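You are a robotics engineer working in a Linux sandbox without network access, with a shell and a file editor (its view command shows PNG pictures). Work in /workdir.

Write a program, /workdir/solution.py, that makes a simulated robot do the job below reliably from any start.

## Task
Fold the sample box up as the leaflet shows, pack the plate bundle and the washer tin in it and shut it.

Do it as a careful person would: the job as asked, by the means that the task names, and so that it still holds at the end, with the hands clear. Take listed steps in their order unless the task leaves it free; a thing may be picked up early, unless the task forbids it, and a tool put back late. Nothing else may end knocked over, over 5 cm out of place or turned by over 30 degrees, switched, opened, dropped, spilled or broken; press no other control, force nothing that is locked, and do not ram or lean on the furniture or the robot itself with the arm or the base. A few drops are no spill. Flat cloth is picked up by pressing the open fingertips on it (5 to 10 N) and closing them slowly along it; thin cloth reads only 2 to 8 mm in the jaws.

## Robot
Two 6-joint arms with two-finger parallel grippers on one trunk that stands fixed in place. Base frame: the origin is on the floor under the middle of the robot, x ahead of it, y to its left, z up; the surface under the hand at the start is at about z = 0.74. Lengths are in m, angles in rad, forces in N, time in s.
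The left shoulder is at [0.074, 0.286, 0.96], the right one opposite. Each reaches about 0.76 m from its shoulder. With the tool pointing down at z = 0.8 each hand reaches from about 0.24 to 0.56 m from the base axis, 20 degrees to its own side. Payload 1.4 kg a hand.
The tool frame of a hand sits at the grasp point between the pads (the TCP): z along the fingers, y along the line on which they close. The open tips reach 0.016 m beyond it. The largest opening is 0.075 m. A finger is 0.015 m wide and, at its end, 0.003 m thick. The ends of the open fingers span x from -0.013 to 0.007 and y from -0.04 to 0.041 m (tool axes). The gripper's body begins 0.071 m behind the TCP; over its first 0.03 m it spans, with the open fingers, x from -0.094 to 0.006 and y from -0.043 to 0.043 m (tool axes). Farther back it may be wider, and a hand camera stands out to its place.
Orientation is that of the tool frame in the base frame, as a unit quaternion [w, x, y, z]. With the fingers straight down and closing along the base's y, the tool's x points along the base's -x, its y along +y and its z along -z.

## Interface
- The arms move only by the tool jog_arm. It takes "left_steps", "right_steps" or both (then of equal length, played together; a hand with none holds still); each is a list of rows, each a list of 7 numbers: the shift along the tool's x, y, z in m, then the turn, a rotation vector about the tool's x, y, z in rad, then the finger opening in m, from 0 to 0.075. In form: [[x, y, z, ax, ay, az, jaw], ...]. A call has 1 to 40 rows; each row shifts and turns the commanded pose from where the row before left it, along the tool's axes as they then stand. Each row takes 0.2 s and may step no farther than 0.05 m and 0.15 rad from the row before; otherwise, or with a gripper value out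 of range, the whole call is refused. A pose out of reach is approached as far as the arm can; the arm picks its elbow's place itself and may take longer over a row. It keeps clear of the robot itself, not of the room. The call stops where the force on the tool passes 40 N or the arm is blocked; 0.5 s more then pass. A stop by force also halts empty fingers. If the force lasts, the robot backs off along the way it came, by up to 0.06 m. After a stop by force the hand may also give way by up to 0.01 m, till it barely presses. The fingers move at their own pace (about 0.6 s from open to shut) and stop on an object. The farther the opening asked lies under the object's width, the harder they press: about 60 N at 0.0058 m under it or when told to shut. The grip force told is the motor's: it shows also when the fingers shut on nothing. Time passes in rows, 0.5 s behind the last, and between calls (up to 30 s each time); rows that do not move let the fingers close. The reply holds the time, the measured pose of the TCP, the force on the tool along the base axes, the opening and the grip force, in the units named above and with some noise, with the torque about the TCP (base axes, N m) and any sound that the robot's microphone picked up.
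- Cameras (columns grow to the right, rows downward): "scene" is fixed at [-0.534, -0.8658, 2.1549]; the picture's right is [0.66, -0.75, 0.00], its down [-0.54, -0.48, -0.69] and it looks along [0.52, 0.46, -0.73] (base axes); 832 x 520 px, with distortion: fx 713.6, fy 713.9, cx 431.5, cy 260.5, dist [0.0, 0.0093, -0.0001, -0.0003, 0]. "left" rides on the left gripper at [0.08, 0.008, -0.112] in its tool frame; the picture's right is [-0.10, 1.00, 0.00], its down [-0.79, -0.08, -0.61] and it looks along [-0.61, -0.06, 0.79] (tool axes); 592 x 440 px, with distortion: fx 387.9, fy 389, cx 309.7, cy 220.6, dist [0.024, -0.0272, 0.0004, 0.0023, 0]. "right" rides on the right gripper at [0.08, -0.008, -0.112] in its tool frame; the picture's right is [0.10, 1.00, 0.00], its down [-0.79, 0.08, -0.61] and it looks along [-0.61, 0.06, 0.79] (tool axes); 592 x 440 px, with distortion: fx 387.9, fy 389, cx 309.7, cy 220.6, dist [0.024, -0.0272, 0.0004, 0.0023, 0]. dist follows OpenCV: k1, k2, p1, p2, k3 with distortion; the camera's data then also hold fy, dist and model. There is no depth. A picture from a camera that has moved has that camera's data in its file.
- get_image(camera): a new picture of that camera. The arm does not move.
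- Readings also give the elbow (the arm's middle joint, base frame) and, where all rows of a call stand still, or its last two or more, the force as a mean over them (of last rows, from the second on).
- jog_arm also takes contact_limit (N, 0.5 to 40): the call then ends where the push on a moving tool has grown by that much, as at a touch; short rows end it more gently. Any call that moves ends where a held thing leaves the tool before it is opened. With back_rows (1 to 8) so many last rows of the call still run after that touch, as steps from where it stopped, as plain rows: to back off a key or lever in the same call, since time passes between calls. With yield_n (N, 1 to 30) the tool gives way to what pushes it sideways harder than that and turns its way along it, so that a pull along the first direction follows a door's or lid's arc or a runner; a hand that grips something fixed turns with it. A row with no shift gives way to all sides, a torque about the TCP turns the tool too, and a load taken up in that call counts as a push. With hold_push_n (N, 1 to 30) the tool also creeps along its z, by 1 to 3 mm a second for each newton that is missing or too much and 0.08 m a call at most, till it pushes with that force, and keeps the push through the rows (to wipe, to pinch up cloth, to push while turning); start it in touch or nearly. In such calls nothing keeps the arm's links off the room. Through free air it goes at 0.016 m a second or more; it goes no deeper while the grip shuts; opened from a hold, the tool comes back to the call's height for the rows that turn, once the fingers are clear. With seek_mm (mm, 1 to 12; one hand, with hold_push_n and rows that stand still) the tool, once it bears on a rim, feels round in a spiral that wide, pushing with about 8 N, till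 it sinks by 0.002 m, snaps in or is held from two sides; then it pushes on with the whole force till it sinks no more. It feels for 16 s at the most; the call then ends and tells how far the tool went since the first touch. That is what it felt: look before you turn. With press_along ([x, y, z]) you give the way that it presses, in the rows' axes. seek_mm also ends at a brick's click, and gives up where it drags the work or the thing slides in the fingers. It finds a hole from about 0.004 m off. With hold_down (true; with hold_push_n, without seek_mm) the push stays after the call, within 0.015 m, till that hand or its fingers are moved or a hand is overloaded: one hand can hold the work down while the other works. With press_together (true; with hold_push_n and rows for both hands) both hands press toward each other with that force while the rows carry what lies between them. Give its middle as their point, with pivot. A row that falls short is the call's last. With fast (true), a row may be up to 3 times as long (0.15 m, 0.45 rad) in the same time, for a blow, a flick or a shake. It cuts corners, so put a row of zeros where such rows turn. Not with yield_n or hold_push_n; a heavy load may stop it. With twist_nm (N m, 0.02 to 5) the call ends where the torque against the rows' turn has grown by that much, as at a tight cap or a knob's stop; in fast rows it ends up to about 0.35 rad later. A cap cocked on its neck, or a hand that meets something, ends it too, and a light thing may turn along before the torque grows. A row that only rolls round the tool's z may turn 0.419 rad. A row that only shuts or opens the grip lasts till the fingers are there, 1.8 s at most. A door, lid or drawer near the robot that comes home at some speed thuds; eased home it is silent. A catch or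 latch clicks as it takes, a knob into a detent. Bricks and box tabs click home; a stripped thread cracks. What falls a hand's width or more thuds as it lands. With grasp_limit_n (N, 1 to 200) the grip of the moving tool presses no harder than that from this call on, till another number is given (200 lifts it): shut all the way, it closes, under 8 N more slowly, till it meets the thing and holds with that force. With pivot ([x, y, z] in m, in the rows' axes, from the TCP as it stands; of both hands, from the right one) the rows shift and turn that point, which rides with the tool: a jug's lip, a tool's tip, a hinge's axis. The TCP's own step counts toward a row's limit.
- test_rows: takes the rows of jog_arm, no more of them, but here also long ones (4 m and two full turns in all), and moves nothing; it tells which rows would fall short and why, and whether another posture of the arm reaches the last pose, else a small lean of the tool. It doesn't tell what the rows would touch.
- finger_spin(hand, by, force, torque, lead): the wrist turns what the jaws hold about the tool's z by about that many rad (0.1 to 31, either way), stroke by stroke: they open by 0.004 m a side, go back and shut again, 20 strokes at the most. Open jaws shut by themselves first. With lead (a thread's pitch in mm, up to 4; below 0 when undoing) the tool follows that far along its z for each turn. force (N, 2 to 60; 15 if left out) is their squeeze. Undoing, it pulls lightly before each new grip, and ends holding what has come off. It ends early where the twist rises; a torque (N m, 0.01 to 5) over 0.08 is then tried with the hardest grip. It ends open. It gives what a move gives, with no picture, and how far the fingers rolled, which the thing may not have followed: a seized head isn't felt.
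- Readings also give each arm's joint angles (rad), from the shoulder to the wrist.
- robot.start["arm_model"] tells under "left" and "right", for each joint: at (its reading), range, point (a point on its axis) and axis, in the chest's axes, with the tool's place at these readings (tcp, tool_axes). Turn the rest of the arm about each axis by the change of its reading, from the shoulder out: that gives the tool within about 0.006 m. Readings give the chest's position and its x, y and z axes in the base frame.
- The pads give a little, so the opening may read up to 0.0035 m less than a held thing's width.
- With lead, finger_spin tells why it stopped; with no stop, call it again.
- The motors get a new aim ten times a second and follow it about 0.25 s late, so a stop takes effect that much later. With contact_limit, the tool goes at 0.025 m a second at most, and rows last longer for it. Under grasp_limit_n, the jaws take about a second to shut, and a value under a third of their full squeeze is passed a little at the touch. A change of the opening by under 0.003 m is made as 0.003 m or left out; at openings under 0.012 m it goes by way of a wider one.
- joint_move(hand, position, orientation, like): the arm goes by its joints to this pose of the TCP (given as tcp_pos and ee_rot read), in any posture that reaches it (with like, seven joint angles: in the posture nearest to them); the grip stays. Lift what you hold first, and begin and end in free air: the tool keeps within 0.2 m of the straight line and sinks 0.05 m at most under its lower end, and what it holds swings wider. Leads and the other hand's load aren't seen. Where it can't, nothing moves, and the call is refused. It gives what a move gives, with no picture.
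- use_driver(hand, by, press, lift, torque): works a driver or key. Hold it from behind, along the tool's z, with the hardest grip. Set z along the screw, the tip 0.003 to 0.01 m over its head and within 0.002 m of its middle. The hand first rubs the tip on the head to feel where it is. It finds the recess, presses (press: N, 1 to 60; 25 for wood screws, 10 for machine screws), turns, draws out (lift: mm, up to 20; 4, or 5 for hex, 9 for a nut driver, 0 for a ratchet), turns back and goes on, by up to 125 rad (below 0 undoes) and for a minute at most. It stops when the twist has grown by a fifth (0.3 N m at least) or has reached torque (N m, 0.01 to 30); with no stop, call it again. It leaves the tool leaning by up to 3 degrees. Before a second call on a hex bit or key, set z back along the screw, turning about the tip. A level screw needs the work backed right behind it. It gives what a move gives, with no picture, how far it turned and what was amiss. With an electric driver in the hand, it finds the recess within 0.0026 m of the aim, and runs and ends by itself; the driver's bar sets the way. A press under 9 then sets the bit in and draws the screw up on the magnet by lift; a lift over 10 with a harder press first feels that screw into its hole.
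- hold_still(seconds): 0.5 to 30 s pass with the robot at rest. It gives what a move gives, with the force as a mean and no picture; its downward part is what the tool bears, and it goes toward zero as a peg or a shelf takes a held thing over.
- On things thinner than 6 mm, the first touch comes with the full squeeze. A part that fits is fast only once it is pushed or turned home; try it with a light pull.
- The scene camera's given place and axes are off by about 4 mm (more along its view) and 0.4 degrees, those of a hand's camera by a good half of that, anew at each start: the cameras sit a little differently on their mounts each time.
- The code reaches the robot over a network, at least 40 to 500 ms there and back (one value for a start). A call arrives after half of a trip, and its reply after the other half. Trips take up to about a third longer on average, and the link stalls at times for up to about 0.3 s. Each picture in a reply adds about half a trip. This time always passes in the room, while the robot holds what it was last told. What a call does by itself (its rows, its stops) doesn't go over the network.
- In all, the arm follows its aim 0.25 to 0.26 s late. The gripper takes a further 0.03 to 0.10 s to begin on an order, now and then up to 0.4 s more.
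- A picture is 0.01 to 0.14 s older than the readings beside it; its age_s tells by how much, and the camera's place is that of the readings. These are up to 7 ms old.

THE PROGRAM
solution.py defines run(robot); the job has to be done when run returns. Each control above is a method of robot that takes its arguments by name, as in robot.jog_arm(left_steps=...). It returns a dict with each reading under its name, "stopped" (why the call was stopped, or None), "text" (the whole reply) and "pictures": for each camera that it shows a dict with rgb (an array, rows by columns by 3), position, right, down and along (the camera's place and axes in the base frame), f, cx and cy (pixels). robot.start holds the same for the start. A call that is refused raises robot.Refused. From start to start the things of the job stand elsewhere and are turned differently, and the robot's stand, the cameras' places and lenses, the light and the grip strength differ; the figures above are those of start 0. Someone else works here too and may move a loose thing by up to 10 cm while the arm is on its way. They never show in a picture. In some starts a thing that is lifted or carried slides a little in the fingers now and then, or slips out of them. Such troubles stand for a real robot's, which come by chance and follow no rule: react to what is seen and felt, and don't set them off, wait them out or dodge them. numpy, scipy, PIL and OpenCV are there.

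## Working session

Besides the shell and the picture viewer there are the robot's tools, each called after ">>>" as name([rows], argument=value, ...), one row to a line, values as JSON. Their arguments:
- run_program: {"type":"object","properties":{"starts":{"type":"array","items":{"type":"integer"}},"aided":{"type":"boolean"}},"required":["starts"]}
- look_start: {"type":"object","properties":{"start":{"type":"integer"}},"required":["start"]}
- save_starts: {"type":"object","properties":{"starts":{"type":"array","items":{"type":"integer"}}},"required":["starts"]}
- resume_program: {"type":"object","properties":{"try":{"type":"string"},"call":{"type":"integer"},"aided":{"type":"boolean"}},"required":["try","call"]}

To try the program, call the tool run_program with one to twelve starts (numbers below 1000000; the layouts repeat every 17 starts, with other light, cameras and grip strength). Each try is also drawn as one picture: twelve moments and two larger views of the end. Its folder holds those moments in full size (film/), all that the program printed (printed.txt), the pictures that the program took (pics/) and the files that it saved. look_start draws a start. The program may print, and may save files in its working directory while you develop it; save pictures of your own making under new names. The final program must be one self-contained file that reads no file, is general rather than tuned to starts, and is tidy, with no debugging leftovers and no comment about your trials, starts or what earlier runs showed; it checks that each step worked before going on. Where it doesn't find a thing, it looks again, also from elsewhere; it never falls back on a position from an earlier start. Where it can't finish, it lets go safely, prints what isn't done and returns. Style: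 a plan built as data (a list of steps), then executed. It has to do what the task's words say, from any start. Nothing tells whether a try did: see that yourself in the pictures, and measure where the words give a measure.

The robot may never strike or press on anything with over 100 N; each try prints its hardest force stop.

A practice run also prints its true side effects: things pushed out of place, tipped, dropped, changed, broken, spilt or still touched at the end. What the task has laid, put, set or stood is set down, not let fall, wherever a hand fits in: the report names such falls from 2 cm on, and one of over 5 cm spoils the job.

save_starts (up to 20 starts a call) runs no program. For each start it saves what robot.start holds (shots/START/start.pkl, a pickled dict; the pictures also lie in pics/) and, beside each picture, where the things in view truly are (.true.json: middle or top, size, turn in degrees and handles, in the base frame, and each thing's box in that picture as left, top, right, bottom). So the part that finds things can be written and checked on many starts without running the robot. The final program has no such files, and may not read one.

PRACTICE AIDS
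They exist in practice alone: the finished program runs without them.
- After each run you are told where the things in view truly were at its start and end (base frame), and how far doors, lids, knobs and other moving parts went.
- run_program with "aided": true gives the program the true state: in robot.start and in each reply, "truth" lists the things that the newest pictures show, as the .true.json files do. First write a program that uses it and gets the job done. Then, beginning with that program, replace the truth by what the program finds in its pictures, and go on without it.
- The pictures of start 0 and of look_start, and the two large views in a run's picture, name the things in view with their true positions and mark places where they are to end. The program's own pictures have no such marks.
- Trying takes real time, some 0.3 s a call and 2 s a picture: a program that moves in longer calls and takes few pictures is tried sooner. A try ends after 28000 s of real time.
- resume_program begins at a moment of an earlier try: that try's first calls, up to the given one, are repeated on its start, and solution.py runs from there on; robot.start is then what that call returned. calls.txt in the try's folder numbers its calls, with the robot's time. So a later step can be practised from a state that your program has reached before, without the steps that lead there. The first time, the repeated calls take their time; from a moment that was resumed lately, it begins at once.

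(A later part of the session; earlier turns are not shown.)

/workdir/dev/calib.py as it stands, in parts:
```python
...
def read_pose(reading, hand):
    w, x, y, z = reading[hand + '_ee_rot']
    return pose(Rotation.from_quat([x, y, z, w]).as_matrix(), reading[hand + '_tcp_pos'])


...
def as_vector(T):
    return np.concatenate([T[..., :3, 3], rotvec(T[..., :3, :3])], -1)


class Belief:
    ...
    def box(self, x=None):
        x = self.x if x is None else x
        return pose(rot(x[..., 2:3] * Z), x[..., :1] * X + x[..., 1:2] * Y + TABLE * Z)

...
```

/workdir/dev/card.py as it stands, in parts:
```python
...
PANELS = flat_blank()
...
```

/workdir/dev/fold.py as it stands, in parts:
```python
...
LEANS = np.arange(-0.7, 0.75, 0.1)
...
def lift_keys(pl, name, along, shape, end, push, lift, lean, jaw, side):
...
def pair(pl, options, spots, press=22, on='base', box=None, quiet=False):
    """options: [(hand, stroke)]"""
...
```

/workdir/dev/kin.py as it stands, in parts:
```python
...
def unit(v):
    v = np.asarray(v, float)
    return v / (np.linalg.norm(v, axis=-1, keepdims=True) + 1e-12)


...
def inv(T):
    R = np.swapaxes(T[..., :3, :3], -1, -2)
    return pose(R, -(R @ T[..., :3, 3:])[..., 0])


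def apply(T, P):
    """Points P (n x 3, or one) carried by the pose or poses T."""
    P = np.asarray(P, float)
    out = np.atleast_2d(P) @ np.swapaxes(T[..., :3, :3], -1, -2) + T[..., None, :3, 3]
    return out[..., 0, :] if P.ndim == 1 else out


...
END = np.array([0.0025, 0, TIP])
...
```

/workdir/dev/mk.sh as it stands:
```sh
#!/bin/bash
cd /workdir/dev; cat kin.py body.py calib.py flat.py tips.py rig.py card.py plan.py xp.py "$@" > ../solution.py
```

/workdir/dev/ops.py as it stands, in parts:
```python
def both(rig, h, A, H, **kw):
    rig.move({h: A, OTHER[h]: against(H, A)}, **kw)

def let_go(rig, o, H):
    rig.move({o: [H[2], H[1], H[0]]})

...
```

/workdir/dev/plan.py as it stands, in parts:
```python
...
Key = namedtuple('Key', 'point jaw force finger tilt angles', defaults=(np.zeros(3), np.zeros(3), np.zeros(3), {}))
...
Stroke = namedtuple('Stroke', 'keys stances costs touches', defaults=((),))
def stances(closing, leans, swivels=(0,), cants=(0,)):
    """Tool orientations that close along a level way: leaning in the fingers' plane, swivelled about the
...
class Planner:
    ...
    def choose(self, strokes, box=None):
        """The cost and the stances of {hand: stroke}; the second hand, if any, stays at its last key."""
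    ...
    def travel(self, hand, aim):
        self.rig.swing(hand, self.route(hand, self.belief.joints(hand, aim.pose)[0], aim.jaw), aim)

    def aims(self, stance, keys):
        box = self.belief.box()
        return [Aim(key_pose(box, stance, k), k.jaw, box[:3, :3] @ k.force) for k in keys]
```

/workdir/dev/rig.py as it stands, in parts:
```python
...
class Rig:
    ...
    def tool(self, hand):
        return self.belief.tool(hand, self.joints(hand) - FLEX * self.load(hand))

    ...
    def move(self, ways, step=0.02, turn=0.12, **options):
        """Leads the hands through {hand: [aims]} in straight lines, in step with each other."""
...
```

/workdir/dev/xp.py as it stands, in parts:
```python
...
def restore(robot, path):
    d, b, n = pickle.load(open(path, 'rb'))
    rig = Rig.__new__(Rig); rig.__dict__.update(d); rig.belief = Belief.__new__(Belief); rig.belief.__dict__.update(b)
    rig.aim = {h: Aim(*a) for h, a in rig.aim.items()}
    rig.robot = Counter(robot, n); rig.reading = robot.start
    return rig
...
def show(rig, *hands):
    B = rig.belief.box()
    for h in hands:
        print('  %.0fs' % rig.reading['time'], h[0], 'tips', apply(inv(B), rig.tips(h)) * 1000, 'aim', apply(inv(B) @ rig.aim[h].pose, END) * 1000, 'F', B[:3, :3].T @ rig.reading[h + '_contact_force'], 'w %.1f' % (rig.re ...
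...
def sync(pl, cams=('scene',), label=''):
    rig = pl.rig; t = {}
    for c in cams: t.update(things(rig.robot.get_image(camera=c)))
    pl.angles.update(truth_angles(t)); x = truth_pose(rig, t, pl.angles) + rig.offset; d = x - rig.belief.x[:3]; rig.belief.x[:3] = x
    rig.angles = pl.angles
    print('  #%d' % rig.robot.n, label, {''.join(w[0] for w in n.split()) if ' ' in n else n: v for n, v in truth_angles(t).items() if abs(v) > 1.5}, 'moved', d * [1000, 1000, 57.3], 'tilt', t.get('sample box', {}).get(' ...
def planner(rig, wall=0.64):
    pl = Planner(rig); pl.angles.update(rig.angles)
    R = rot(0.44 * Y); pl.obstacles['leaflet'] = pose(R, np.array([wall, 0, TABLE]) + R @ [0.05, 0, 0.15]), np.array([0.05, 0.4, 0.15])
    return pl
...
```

```bash
cd /workdir/dev
cat >> xp.py <<'EOF'
def tipshow(rig, h, out, label=''):
    B = inv(rig.belief.box()); T = B @ rig.tool(h); w = rig.reading[h + '_grip_width']; s = np.sign(T[:3, 1] @ out); A = B @ rig.aim[h].pose
    print('  %.0fs' % rig.reading['time'], label, 'tip', apply(T, END + s * w / 2 * Y) * 1000, 'aim', apply(A, END + s * rig.aim[h].jaw / 2 * Y) * 1000, 'F', B[:3, :3] @ rig.reading[h + '_contact_force'], 'cant %.2f' % (-T[:3, 2] @ out), 'lag %.0fmm %.0fdeg' % tuple(np.linalg.norm(as_vector(inv(rig.sent[h]) @ read_pose(rig.reading, h)).reshape(2, 3), axis=1) * [1000, 57.3]))
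EOF
cat > e19.py <<'EOF'
def trial(pl, h, name, along, spot, lean, push, pause, down=4):
    rig = pl.rig; print('---', name, lean, push, pause, down); out = PANELS[name].out
    keys = lift_keys(pl, name, along, lambda a: {name: a}, 13, push, 2.5, lean, 0.045, 1)
    keys[2] = keys[2]._replace(force=-down * Z); keys[3] = keys[3]._replace(force=-(down - 1) * Z - push * out)
    st = Stroke(keys, *stances(out, LEANS, (0,)), (name, 'base'))
    h, o, st, A, H = pair(pl, [(h, st)], [(spot, 0)])
    pl.travel(h, A[0]); pl.travel(o, H[0]); rig.move({o: H[1:], h: A[1:3]}); tipshow(rig, h, out, 'down')
    if pause: both(rig, h, A[3:4], H[-1], step=0.005); tipshow(rig, h, out, 'edge')
    both(rig, h, A[3 + pause:-2], H[-1], step=0.005); tipshow(rig, h, out, 'up')
    sync(pl, (h,)); both(rig, h, A[-2:] + A[:1], H[-1]); let_go(rig, o, H); sync(pl, (h,))
def run(robot):
    rig = restore(robot, '/workdir/runs/021_start11/state026.pkl'); pl = planner(rig, 0.66)
    for name, s in (('left side', -1), ('right side', 1)):
        for lean, push, pause, down in ((0.2, 8.5, 1, 4), (0.12, 8.5, 0, 4), (0.12, 8.5, 1, 4), (0.12, 8.5, 1, 7)):
            trial(pl, 'left', name, 0.03 * s, (-0.01 * s, 0.04, 0.003), lean, push, pause, down)
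EOF
./mk.sh fold.py ops.py e19.py
cat > last.sh <<'EOF'
#!/bin/bash
cd /workdir; d=$(ls -d runs/* | tail -1); echo $d $(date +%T); cat $d/printed.txt | grep -v '^  File\|^    '
EOF
chmod +x last.sh
```

```text
(no output)
```

>>> resume_program(try="021_start11", call=26, aided=true)

```text
start 11: the program crashed; ended at 64 s after 0 calls; force stops 0; side effects: none; picture: runs/026_start11/film.png
truly, at the start (base frame, m): sample box middle [0.434, 0.087, 0.741], turned -180.0 degrees; plate bundle middle [0.375, -0.301, 0.748], turned -54.0 degrees; sample box inside top [0.434, 0.085, 0.743], turned -180.0 degrees; washer tin middle [0.567, -0.323, 0.748], turned -119.0 degrees; folded work shirt middle [0.49, 0.546, 0.769], turned -89.0 degrees; sample box inner wall middle [0.434, 0.257, 0.741], turned to -0.0 degrees (shut 90.0, open 0.0); sample box right front ear middle [0.32, 0.194, 0.741], turned to -0.0 degrees (shut 90.0, open 0.0); folded work shirt middle [0.507, 0.551, 0.749], turned -91.0 degrees; sample box wall top middle [0.434, 0.227, 0.741], turned to -0.0 degrees (shut 90.0, open 0.0); sample box front wall middle [0.434, 0.196, 0.741], turned to -0.0 degrees (shut 90.0, open 0.0); top tool cabinet drawer middle [-0.1, -0.717, 0.872], slid to 0.0 (shut 0.0, open 0.375); sample box lid flap middle [0.435, -0.226, 0.741], turned to 0.0 degrees (shut 90.0, open 0.0); sample box right side middle [0.32, 0.087, 0.741], turned to -0.0 degrees (shut 90.0, open 0.0); sample box left front ear middle [0.548, 0.195, 0.741], turned to -0.0 degrees (shut 90.0, open 0.0); second tool cabinet drawer middle [-0.1, -0.717, 0.779], slid to 0.0 (shut 0.0, open 0.375); sample box right lid wing middle [0.331, -0.13, 0.741], turned to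 0.0 degrees (shut 90.0, open 0.0)
truly, at the end (base frame, m): sample box middle [0.434, 0.087, 0.741], turned -180.0 degrees; plate bundle middle [0.375, -0.301, 0.748], turned -54.0 degrees; sample box inside top [0.434, 0.085, 0.743], turned -180.0 degrees; washer tin middle [0.567, -0.323, 0.748], turned -119.0 degrees; folded work shirt middle [0.49, 0.546, 0.769], turned -89.0 degrees; folded work shirt middle [0.507, 0.551, 0.749], turned -91.0 degrees; sample box inner wall middle [0.434, 0.257, 0.741], turned to -0.0 degrees (shut 90.0, open 0.0); sample box right front ear middle [0.32, 0.194, 0.741], turned to -0.0 degrees (shut 90.0, open 0.0); sample box wall top middle [0.434, 0.227, 0.741], turned to -0.0 degrees (shut 90.0, open 0.0); sample box lid flap middle [0.435, -0.226, 0.741], turned to 0.0 degrees (shut 90.0, open 0.0); sample box front wall middle [0.434, 0.196, 0.741], turned to -0.0 degrees (shut 90.0, open 0.0)
truly, parts that move: sample box inner wall turns from 90 (shut) to 0 (open) degrees: -0 at the start, -0 to -0 on the way, -0 at the end; sample box right front ear turns from 90 (shut) to 0 (open) degrees: -0 at the start, -0 to -0 on the way, -0 at the end; sample box wall top turns from 90 (shut) to 0 (open) degrees: -0 at the start, -0 to -0 on the way, -0 at the end; sample box front wall turns from 90 (shut) to 0 (open) degrees: -0 at the start, -0 to -0 on the way, -0 at the end; top tool cabinet drawer slides from 0 (shut) to 375 (open) mm: 0 at the start, 0 to 0 on the way, 0 at the end; sample box lid flap turns from 90 (shut) to 0 (open) degrees: 0 at the start, 0 to 0 on the way, 0 at the end; sample box right side turns from 90 (shut) to 0 (open) degrees: -0 at the start, -0 to -0 on the way, -0 at the end; sample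 box left front ear turns from 90 (shut) to 0 (open) degrees: -0 at the start, -0 to -0 on the way, -0 at the end
--- left side 0.2 8.5 1 4
pair left cost 105.81 [ 0.   0.6 -0.8] [0.  0.8 0.6] hold [10. 40.  3.] [ 0. -0. -1.] [-0.8  0.5 -0. ] time 0.2
Traceback (most recent call last):
  File "solution.py", line 949, in run
    trial(pl, 'left', name, 0.03 * s, (-0.01 * s, 0.04, 0.003), lean, push, pause, down)
    ~~~~~^^^^^^^^^^^^^^^^^^^^^^^^^^^^^^^^^^^^^^^^^^^^^^^^^^^^^^^^^^^^^^^^^^^^^^^^^^^^^^^
  File "solution.py", line 940, in trial
    h, o, st, A, H = pair(pl, [(h, st)], [(spot, 0)])
                     ~~~~^^^^^^^^^^^^^^^^^^^^^^^^^^^^
  File "solution.py", line 900, in pair
    if cost > 100: raise Failure('no stance')
                   ^^^^^^^^^^^^^^^^^^^^^^^^^^
<run_path>.Failure: no stance
```

```bash
/workdir/dev/last.sh
```

```text
runs/026_start11 22:40:08
--- left side 0.2 8.5 1 4
pair left cost 105.81 [ 0.   0.6 -0.8] [0.  0.8 0.6] hold [10. 40.  3.] [ 0. -0. -1.] [-0.8  0.5 -0. ] time 0.2
Traceback (most recent call last):
<run_path>.Failure: no stance
```

```bash
cd /workdir/dev; sed -i "s#rig = restore(robot, '/workdir/runs/021_start11/state026.pkl'); pl = planner(rig, 0.66)#rig = begin(robot); pl = planner(rig, 0.6)#; s/stances(out, LEANS, (0,))/stances(out, LEANS, (-0.08, 0, 0.08))/" e19.py; ./mk.sh fold.py ops.py e19.py
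```

```text
(no output)
```

>>> run_program(starts=[1], aided=true)

```text
start 1: the program crashed; ended at 175 s after 93 calls; force stops 0; side effects: none; picture: runs/027_start1/film.png
truly, at the start (base frame, m): sample box middle [0.411, 0.174, 0.741], turned 177.0 degrees; plate bundle middle [0.301, -0.339, 0.748], turned 134.0 degrees; sample box inside top [0.411, 0.172, 0.743], turned 177.0 degrees; washer tin middle [0.417, -0.276, 0.748], turned -96.0 degrees; sample box right back ear middle [0.292, 0.072, 0.741], turned to 0.0 degrees (shut 90.0, open 0.0); sample box right side middle [0.297, 0.179, 0.741], turned to -0.0 degrees (shut 90.0, open 0.0); sample box back wall middle [0.406, 0.065, 0.741], turned to -0.0 degrees (shut 90.0, open 0.0); sample box right lid wing middle [0.298, -0.038, 0.741], turned to 0.0 degrees (shut 90.0, open 0.0); sample box lid middle [0.401, -0.039, 0.741], turned to 0.0 degrees (shut 90.0, open 0.0); sample box right front ear middle [0.302, 0.287, 0.741], turned to -0.0 degrees (shut 90.0, open 0.0); sample box front wall middle [0.416, 0.283, 0.741], turned to -0.0 degrees (shut 90.0, open 0.0); sample box left back ear middle [0.52, 0.062, 0.741], turned to 0.0 degrees (shut 90.0, open 0.0); sample box left side middle [0.525, 0.169, 0.741], turned to -0.0 degrees (shut 90.0, open 0.0); sample box wall top middle [0.417, 0.314, 0.741], turned to -0.0 degrees (shut 90.0, open 0.0); sample box left lid wing middle [0.504, -0.047, 0.741], turned to 0.0 degrees (shut 90.0, open 0.0); sample box lid flap middle [0.396, -0.138, 0.741], turned to 0.0 degrees (shut 90.0, open 0.0)
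truly, at the end (base frame, m): sample box middle [0.455, 0.156, 0.742], turned 159.0 degrees; plate bundle middle [0.301, -0.339, 0.748], turned 134.0 degrees; sample box inside top [0.455, 0.154, 0.743], turned 159.0 degrees; sample box right side middle [0.349, 0.197, 0.742], turned to -0.2 degrees (shut 90.0, open 0.0); sample box back wall middle [0.416, 0.054, 0.742], turned to 0.0 degrees (shut 90.0, open 0.0); sample box right front ear middle [0.388, 0.297, 0.742], turned to 0.3 degrees (shut 90.0, open 0.0); sample box left side middle [0.562, 0.115, 0.742], turned to 0.4 degrees (shut 90.0, open 0.0); sample box left back ear middle [0.523, 0.014, 0.742], turned to 0.3 degrees (shut 90.0, open 0.0); sample box right back ear middle [0.31, 0.097, 0.742], turned to 0.4 degrees (shut 90.0, open 0.0); sample box front wall middle [0.495, 0.258, 0.742], turned to 0.1 degrees (shut 90.0, open 0.0); sample box wall top middle [0.506, 0.286, 0.742], turned to -0.0 degrees (shut 90.0, open 0.0); sample box lid middle [0.378, -0.043, 0.742], turned to -0.0 degrees (shut 90.0, open 0.0); sample box left front ear middle [0.601, 0.215, 0.742], turned to 0.9 degrees (shut 90.0, open 0.0); sample box inner wall middle [0.517, 0.315, 0.742], turned to -0.0 degrees (shut 90.0, open 0.0); sample box left lid wing middle [0.473, -0.083, 0.742], turned to 0.0 degrees (shut 90.0, open 0.0); sample box right lid wing middle [0.281, -0.009, 0.742], turned to 0.0 degrees (shut 90.0, open 0.0)
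truly, parts that move: sample box right back ear turns from 90 (shut) to 0 (open) degrees: 0 at the start, 0 to 0.4 on the way, 0.4 at the end; sample box right side turns from 90 (shut) to 0 (open) degrees: -0 at the start, -0.2 to 0.7 on the way, -0.2 at the end; sample box back wall turns from 90 (shut) to 0 (open) degrees: -0 at the start, -0 to 0.1 on the way, 0 at the end; sample box right lid wing turns from 90 (shut) to 0 (open) degrees: 0 at the start, 0 to 0 on the way, 0 at the end; sample box lid turns from 90 (shut) to 0 (open) degrees: 0 at the start, -0.1 to 0 on the way, -0 at the end; sample box right front ear turns from 90 (shut) to 0 (open) degrees: -0 at the start, -0 to 0.5 on the way, 0.3 at the end; sample box front wall turns from 90 (shut) to 0 (open) degrees: -0 at the start, -0 to 0.3 on the way, 0.1 at the end; sample box left back ear turns from 90 (shut) to 0 (open) degrees: 0 at the start, 0 to 0.4 on the way, 0.3 at the end
0. ] tilt 0
--- right side 0.12 8.5 0 4
pair left cost 0.13 [ 0.   0.1 -1. ] [0.  1.  0.1] hold [-10.  40.   3.] [-0.3 -0.4 -0.9] [ 0.6  0.6 -0.5] time 0.2
  144s down tip [151.2 -29.6   2.5] aim [149.8 -30.    0.3] F [ 0.7 -1.3  9.8] cant 0.11 lag 15mm 2deg
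  146s up tip [ 58.7 -34.9  36.8] aim [140.7 -30.   12.8] F [1.4 0.1 0.2] cant 0.39 lag 12mm 2deg
  #76  {} moved [14.1 -5.  -6.1] tilt 0
  #79  {} moved [-0.2 -0.   0. ] tilt 0
--- right side 0.12 8.5 1 4
pair left cost 0.13 [ 0.   0.1 -1. ] [0.  1.  0.1] hold [-10.  40.   3.] [-0.3 -0.4 -0.9] [ 0.6  0.6 -0.5] time 0.2
  157s down tip [152.1 -29.7   2. ] aim [149.8 -30.    0.3] F [ 0.4 -0.2  8.5] cant 0.11 lag 13mm 2deg
  158s edge tip [137.6 -32.8   1.8] aim [141.8 -30.    0.3] F [ 8.3 -0.2  5.7] cant 0.13 lag 67mm 14deg
  159s up tip [ 58.4 -41.4  39.9] aim [140.7 -30.   12.8] F [-0.7 -0.5 -0.6] cant 0.39 lag 7mm 2deg
  #85  {} moved [11.8 -4.7 -4.7] tilt 0
  #88  {} moved [0. 0. 0.] tilt 0
--- right side 0.12 8.5 1 7
pair left cost 0.12 [ 0. -0. -1.] [ 0.  1. -0.] hold [-10.  40.   3.] [ 0.1 -0.5 -0.9] [-0.2  0.9 -0.5] time 0.3
  171s down tip [152.  -29.7   0.8] aim [149.8 -30.    0. ] F [-0.7 -0.  11.6] cant 0.11 lag 22mm 4deg
  172s edge tip [149.5 -31.9   1.1] aim [141.8 -30.    0. ] F [10.6 -0.6  3.9] cant 0.10 lag 70mm 14deg
Traceback (most recent call last):
  File "solution.py", line 949, in run
    trial(pl, 'left', name, 0.03 * s, (-0.01 * s, 0.04, 0.003), lean, push, pause, down)
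    ~~~~~^^^^^^^^^^^^^^^^^^^^^^^^^^^^^^^^^^^^^^^^^^^^^^^^^^^^^^^^^^^^^^^^^^^^^^^^^^^^^^^
  File "solution.py", line 943, in trial
    both(rig, h, A[3 + pause:-2], H[-1], step=0.005); tipshow(rig, h, out, 'up')
    ~~~~^^^^^^^^^^^^^^^^^^^^^^^^^^^^^^^^^^^^^^^^^^^^
  File "solution.py", line 907, in both
    rig.move({h: A, OTHER[h]: against(H, A)}, **kw)
    ~~~~~~~~^^^^^^^^^^^^^^^^^^^^^^^^^^^^^^^^^^^^^^^
  File "solution.py", line 508, in move
    self.play(tracks, **options)
    ~~~~~~~~~^^^^^^^^^^^^^^^^^^^
  File "solution.py", line 485, in play
    raise Failure('an arm was stopped: ' + (self.reading['stopped'] or self.reading['text']))
<run_path>.Failure: an arm was stopped: stopped in row 5 (left hand): the arm was blocked (hand on something outside); the commanded pose is now the measured one
```

```bash
/workdir/dev/last.sh | grep -v look
```

```text
runs/027_start1 22:42:24
  4s l tips [ 149.8 -320.7  238.3] aim [ 147.9 -318.7  240. ] F [-0.3  1.7 -0.9] w 74.9 lag 2mm 1deg
  4s r tips [ 96.2 678.3 238.3] aim [ 95.5 679.9 240. ] F [-0.4  0.6 -0.1] w 74.9 lag 3mm 0deg
  #26  {} ([0.411, 0.174, 0.741], 177.0, 0)
== saved call 26
--- left side 0.2 8.5 1 4
pair left cost 4.85 [-0.   0.6 -0.8] [ 0.1 -0.8 -0.6] hold [10. 40.  3.] [-0.4  0.1 -0.9] [-0.9  0.2  0.4] time 0.2
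  65s down tip [-146.7  -30.1    1. ] aim [-149.8  -30.     1.6] F [ 3.9 -0.1  4.9] cant 0.13 lag 20mm 2deg
  66s edge tip [-144.4  -28.8    2.3] aim [-141.8  -30.     1.6] F [-11.1   0.6   2.9] cant 0.12 lag 72mm 18deg
  68s up tip [-143.8  -28.9   11.9] aim [-140.7  -30.    14.1] F [-10.6  -0.5  -1.5] cant 0.11 lag 70mm 18deg
  #33  {'ls': 9.9} moved [-0.3  0.  -0. ] tilt 0
  #36  {} moved [0.1 0.  0. ] tilt 0
--- left side 0.12 8.5 0 4
pair left cost 0.54 [-0.   0.5 -0.9] [ 0.1 -0.9 -0.5] hold [10. 40.  3.] [-0.4  0.1 -0.9] [-0.9  0.2  0.4] time 0.2
  79s down tip [-147.8  -31.1    1.1] aim [-149.8  -30.     1.4] F [-0.3 -0.6  6.3] cant 0.07 lag 21mm 2deg
  81s up tip [-143.   -29.3   11.3] aim [-140.7  -30.    13.9] F [-10.7  -0.3  -1.3] cant 0.06 lag 73mm 18deg
  #41  {'ls': 9.8} moved [-0.   0.1  0. ] tilt 0
  #44  {} moved [ 0.1  0.2 -0. ] tilt 0
--- left side 0.12 8.5 1 4
pair left cost 0.55 [-0.   0.5 -0.9] [ 0.1 -0.9 -0.5] hold [10. 40.  3.] [-0.4  0.1 -0.9] [-0.9  0.2  0.4] time 0.2
  91s down tip [-147.3  -31.3    0.9] aim [-149.8  -30.     1.4] F [0.3 0.  5.8] cant 0.07 lag 20mm 2deg
  93s edge tip [-143.2  -29.     1.8] aim [-141.8  -30.     1.4] F [-9.1  1.7  1.9] cant 0.07 lag 78mm 18deg
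  94s up tip [-142.6  -29.    11.3] aim [-140.7  -30.    13.9] F [-9.  -0.9 -1.7] cant 0.07 lag 73mm 18deg
  #50  {'ls': 9.9} moved [-0.2  0.1  0.1] tilt 0
  #53  {} moved [ 0.2  0.  -0. ] tilt 0
--- left side 0.12 8.5 1 7
pair left cost 0.55 [-0.   0.5 -0.9] [ 0.1 -0.9 -0.5] hold [10. 40.  3.] [-0.4  0.1 -0.9] [-0.9  0.2  0.4] time 0.2
  104s down tip [-148.2  -31.8    1.1] aim [-149.8  -30.     1.4] F [-0.   0.1  8.3] cant 0.07 lag 33mm 4deg
  106s edge tip [-143.3  -28.9    2. ] aim [-141.8  -30.     1.4] F [-9.9  0.   5.7] cant 0.06 lag 86mm 20deg
  107s up tip [-142.7  -29.1   11.3] aim [-140.7  -30.    13.9] F [-10.9  -0.1  -1.4] cant 0.06 lag 73mm 18deg
  #59  {'ls': 9.7} moved [-0.1  0.2  0.1] tilt 0
  #62  {} moved [-0.  0.  0.] tilt 0
--- right side 0.2 8.5 1 4
pair left cost 0.14 [ 0.   0.2 -1. ] [0.  1.  0.2] hold [-10.  40.   3.] [ 0.  -0.5 -0.9] [ 0.   0.9 -0.5] time 0.3
  130s down tip [151.3 -28.1   3.9] aim [149.8 -30.    0.6] F [ 2.9 -4.3 16.4] cant 0.19 lag 17mm 3deg
  131s edge tip [156.  -31.4   2.5] aim [141.8 -30.    0.6] F [12.8 -6.  16.8] cant 0.16 lag 81mm 16deg
  132s up tip [ 57.3 -33.7  41.5] aim [140.7 -30.   13.1] F [ 0.4 -0.1 -1.6] cant 0.47 lag 8mm 2deg
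  #68  {} moved [12.  -5.5 -5.7] tilt 0
  #71  {} moved [-0.2 -0.2  0. ] tilt 0
--- right side 0.12 8.5 0 4
pair left cost 0.13 [ 0.   0.1 -1. ] [0.  1.  0.1] hold [-10.  40.   3.] [-0.3 -0.4 -0.9] [ 0.6  0.6 -0.5] time 0.2
  144s down tip [151.2 -29.6   2.5] aim [149.8 -30.    0.3] F [ 0.7 -1.3  9.8] cant 0.11 lag 15mm 2deg
  146s up tip [ 58.7 -34.9  36.8] aim [140.7 -30.   12.8] F [1.4 0.1 0.2] cant 0.39 lag 12mm 2deg
  #76  {} moved [14.1 -5.  -6.1] tilt 0
  #79  {} moved [-0.2 -0.   0. ] tilt 0
--- right side 0.12 8.5 1 4
pair left cost 0.13 [ 0.   0.1 -1. ] [0.  1.  0.1] hold [-10.  40.   3.] [-0.3 -0.4 -0.9] [ 0.6  0.6 -0.5] time 0.2
  157s down tip [152.1 -29.7   2. ] aim [149.8 -30.    0.3] F [ 0.4 -0.2  8.5] cant 0.11 lag 13mm 2deg
  158s edge tip [137.6 -32.8   1.8] aim [141.8 -30.    0.3] F [ 8.3 -0.2  5.7] cant 0.13 lag 67mm 14deg
  159s up tip [ 58.4 -41.4  39.9] aim [140.7 -30.   12.8] F [-0.7 -0.5 -0.6] cant 0.39 lag 7mm 2deg
  #85  {} moved [11.8 -4.7 -4.7] tilt 0
  #88  {} moved [0. 0. 0.] tilt 0
--- right side 0.12 8.5 1 7
pair left cost 0.12 [ 0. -0. -1.] [ 0.  1. -0.] hold [-10.  40.   3.] [ 0.1 -0.5 -0.9] [-0.2  0.9 -0.5] time 0.3
  171s down tip [152.  -29.7   0.8] aim [149.8 -30.    0. ] F [-0.7 -0.  11.6] cant 0.11 lag 22mm 4deg
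  172s edge tip [149.5 -31.9   1.1] aim [141.8 -30.    0. ] F [10.6 -0.6  3.9] cant 0.10 lag 70mm 14deg
Traceback (most recent call last):
<run_path>.Failure: an arm was stopped: stopped in row 5 (left hand): the arm was blocked (hand on something outside); the commanded pose is now the measured one
```

```bash
cd /workdir/dev
cat > e20.py <<'EOF'
def drag(pl, h, N, d, turn):
    rig = pl.rig; print('--- drag', N, d, turn); p = np.array([0, 0.06, 0.003])
    keys = [Key(p + 0.05 * Z, 0.075), Key(p + 0.003 * Z, 0.075), Key(p, 0.075, -N * Z)]
    d = np.array(d); keys += [Key(p + d * s, 0.075, -N * Z + 0.4 * N * unit(d) * (s < 1), tilt=turn * s * Z) for s in (0.1, 0.9, 1)] + [Key(p + d + 0.08 * Z, 0.075, tilt=turn * Z)]
    cost, R = pl.choose({h: Stroke(keys, *stances(X, [-0.2, -0.1, 0, 0.1, 0.2], np.arange(0, 3.1, 0.2)), ('base',))}); A = pl.aims(R[h], keys)
    pl.travel(h, A[0]); rig.move({h: A[1:3]}); show(rig, h); rig.move({h: A[3:6]}, step=0.006, turn=0.03); show(rig, h); rig.move({h: A[6:]}); sync(pl, (h, 'scene'))
def run(robot):
    rig = restore(robot, '/workdir/runs/027_start1/state026.pkl'); pl = planner(rig, 0.6)
    drag(pl, 'left', 4, (0.04, 0, 0), 0)
    drag(pl, 'left', 8, (0, 0.04, 0), 0)
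    drag(pl, 'left', 4, (-0.03, 0, 0), 0.2)
    drag(pl, 'left', 8, (0.0, 0.02, 0), -0.2)
EOF
./mk.sh fold.py ops.py e20.py
```

```text
(no output)
```

>>> resume_program(try="027_start1", call=26, aided=true)

```text
start 1: the program ran to its end; ended at 80 s after 24 calls; force stops 0; side effects: none; picture: runs/028_start1/film.png
truly, at the start (base frame, m): sample box middle [0.411, 0.174, 0.741], turned 177.0 degrees; plate bundle middle [0.301, -0.339, 0.748], turned 134.0 degrees; sample box inside top [0.411, 0.172, 0.743], turned 177.0 degrees; washer tin middle [0.417, -0.276, 0.748], turned -96.0 degrees; sample box right back ear middle [0.292, 0.072, 0.741], turned to 0.0 degrees (shut 90.0, open 0.0); sample box right side middle [0.297, 0.179, 0.741], turned to -0.0 degrees (shut 90.0, open 0.0); sample box back wall middle [0.406, 0.065, 0.741], turned to -0.0 degrees (shut 90.0, open 0.0); sample box right lid wing middle [0.298, -0.038, 0.741], turned to 0.0 degrees (shut 90.0, open 0.0); sample box lid middle [0.401, -0.039, 0.741], turned to 0.0 degrees (shut 90.0, open 0.0); sample box right front ear middle [0.302, 0.287, 0.741], turned to -0.0 degrees (shut 90.0, open 0.0); sample box front wall middle [0.416, 0.283, 0.741], turned to -0.0 degrees (shut 90.0, open 0.0); sample box left back ear middle [0.52, 0.062, 0.741], turned to 0.0 degrees (shut 90.0, open 0.0); sample box left side middle [0.525, 0.169, 0.741], turned to -0.0 degrees (shut 90.0, open 0.0); sample box wall top middle [0.417, 0.314, 0.741], turned to -0.0 degrees (shut 90.0, open 0.0); sample box left lid wing middle [0.504, -0.047, 0.741], turned to 0.0 degrees (shut 90.0, open 0.0); sample box lid flap middle [0.396, -0.138, 0.741], turned to 0.0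 degrees (shut 90.0, open 0.0)
truly, at the end (base frame, m): sample box middle [0.413, 0.132, 0.741], turned 176.0 degrees; plate bundle middle [0.301, -0.339, 0.748], turned 134.0 degrees; sample box inside top [0.412, 0.131, 0.743], turned 176.0 degrees; washer tin middle [0.417, -0.276, 0.748], turned -96.0 degrees; sample box back wall middle [0.404, 0.023, 0.741], turned to 0.0 degrees (shut 90.0, open 0.0); sample box right back ear middle [0.291, 0.034, 0.742], turned to 0.1 degrees (shut 90.0, open 0.0); sample box left back ear middle [0.518, 0.016, 0.742], turned to 0.1 degrees (shut 90.0, open 0.0); sample box right side middle [0.299, 0.141, 0.742], turned to 0.1 degrees (shut 90.0, open 0.0); sample box left side middle [0.526, 0.123, 0.742], turned to 0.1 degrees (shut 90.0, open 0.0); sample box lid middle [0.396, -0.08, 0.741], turned to -0.0 degrees (shut 90.0, open 0.0); sample box front wall middle [0.421, 0.241, 0.741], turned to -0.0 degrees (shut 90.0, open 0.0); sample box right lid wing middle [0.293, -0.076, 0.742], turned to 0.1 degrees (shut 90.0, open 0.0); sample box left lid wing middle [0.499, -0.092, 0.742], turned to 0.0 degrees (shut 90.0, open 0.0); sample box wall top middle [0.423, 0.272, 0.742], turned to 0.0 degrees (shut 90.0, open 0.0); sample box right front ear middle [0.307, 0.248, 0.742], turned to -0.0 degrees (shut 90.0, open 0.0); sample box left front ear middle [0.535, 0.231, 0.742], turned to 0.1 degrees (shut 90.0, open 0.0)
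truly, parts that move: sample box right back ear turns from 90 (shut) to 0 (open) degrees: 0 at the start, 0 to 0.1 on the way, 0.1 at the end; sample box right side turns from 90 (shut) to 0 (open) degrees: -0 at the start, -0 to 0.1 on the way, 0.1 at the end; sample box back wall turns from 90 (shut) to 0 (open) degrees: -0 at the start, -0 to 0.2 on the way, 0 at the end; sample box right lid wing turns from 90 (shut) to 0 (open) degrees: 0 at the start, 0 to 0.1 on the way, 0.1 at the end; sample box lid turns from 90 (shut) to 0 (open) degrees: 0 at the start, -0.2 to 0 on the way, -0 at the end; sample box right front ear turns from 90 (shut) to 0 (open) degrees: -0 at the start, -0 to -0 on the way, -0 at the end; sample box front wall turns from 90 (shut) to 0 (open) degrees: -0 at the start, -0 to 0.1 on the way, -0 at the end; sample box left back ear turns from 90 (shut) to 0 (open) degrees: 0 at the start, 0 to 0.1 on the way, 0.1 at the end
--- drag 4 (0.04, 0, 0) 0
  55s l tips [ 2.6 60.3  3.4] aim [-0. 60.  3.] F [-0.6  0.4  5.3] w 74.9 lag 16mm 2deg
  57s l tips [34.9 60.7  3.9] aim [40. 60.  3.] F [-1.3 -0.1  3.4] w 74.9 lag 15mm 3deg
  #32  {} moved [-20.4   1.2  -0.5] tilt 0
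--- drag 8 (0, 0.04, 0) 0
  62s l tips [ 1.7 60.   3.2] aim [ 0. 60.  3.] F [ 2.1 -0.9  8.7] w 74.9 lag 27mm 4deg
  64s l tips [-1.9 93.6  3.1] aim [  0. 100.   3.] F [-0.1 -1.   7.1] w 74.9 lag 28mm 4deg
  #38  {} moved [  2.3 -27.9  -0.7] tilt 0
--- drag 4 (-0.03, 0, 0) 0.2
  69s l tips [ 4.  59.1  3.2] aim [ 0. 60.  3.] F [ 1.5 -1.6  5.1] w 74.9 lag 15mm 2deg
  71s l tips [-26.8  64.1   2.8] aim [-30.  60.   3.] F [1.1 0.8 3.1] w 74.9 lag 15mm 2deg
  #44  {} moved [14.9 -0.8  2.2] tilt 0
--- drag 8 (0.0, 0.02, 0) -0.2
  76s l tips [ 4.4 60.3  3.4] aim [ 0. 60.  3.] F [ 1.8 -0.5  9.7] w 74.9 lag 31mm 4deg
  78s l tips [-1.1 76.7  3.6] aim [ 0. 80.  3.] F [-0.8 -0.8 10.1] w 74.9 lag 33mm 5deg
  #50  {} moved [  5.  -14.5  -2.9] tilt 0
```

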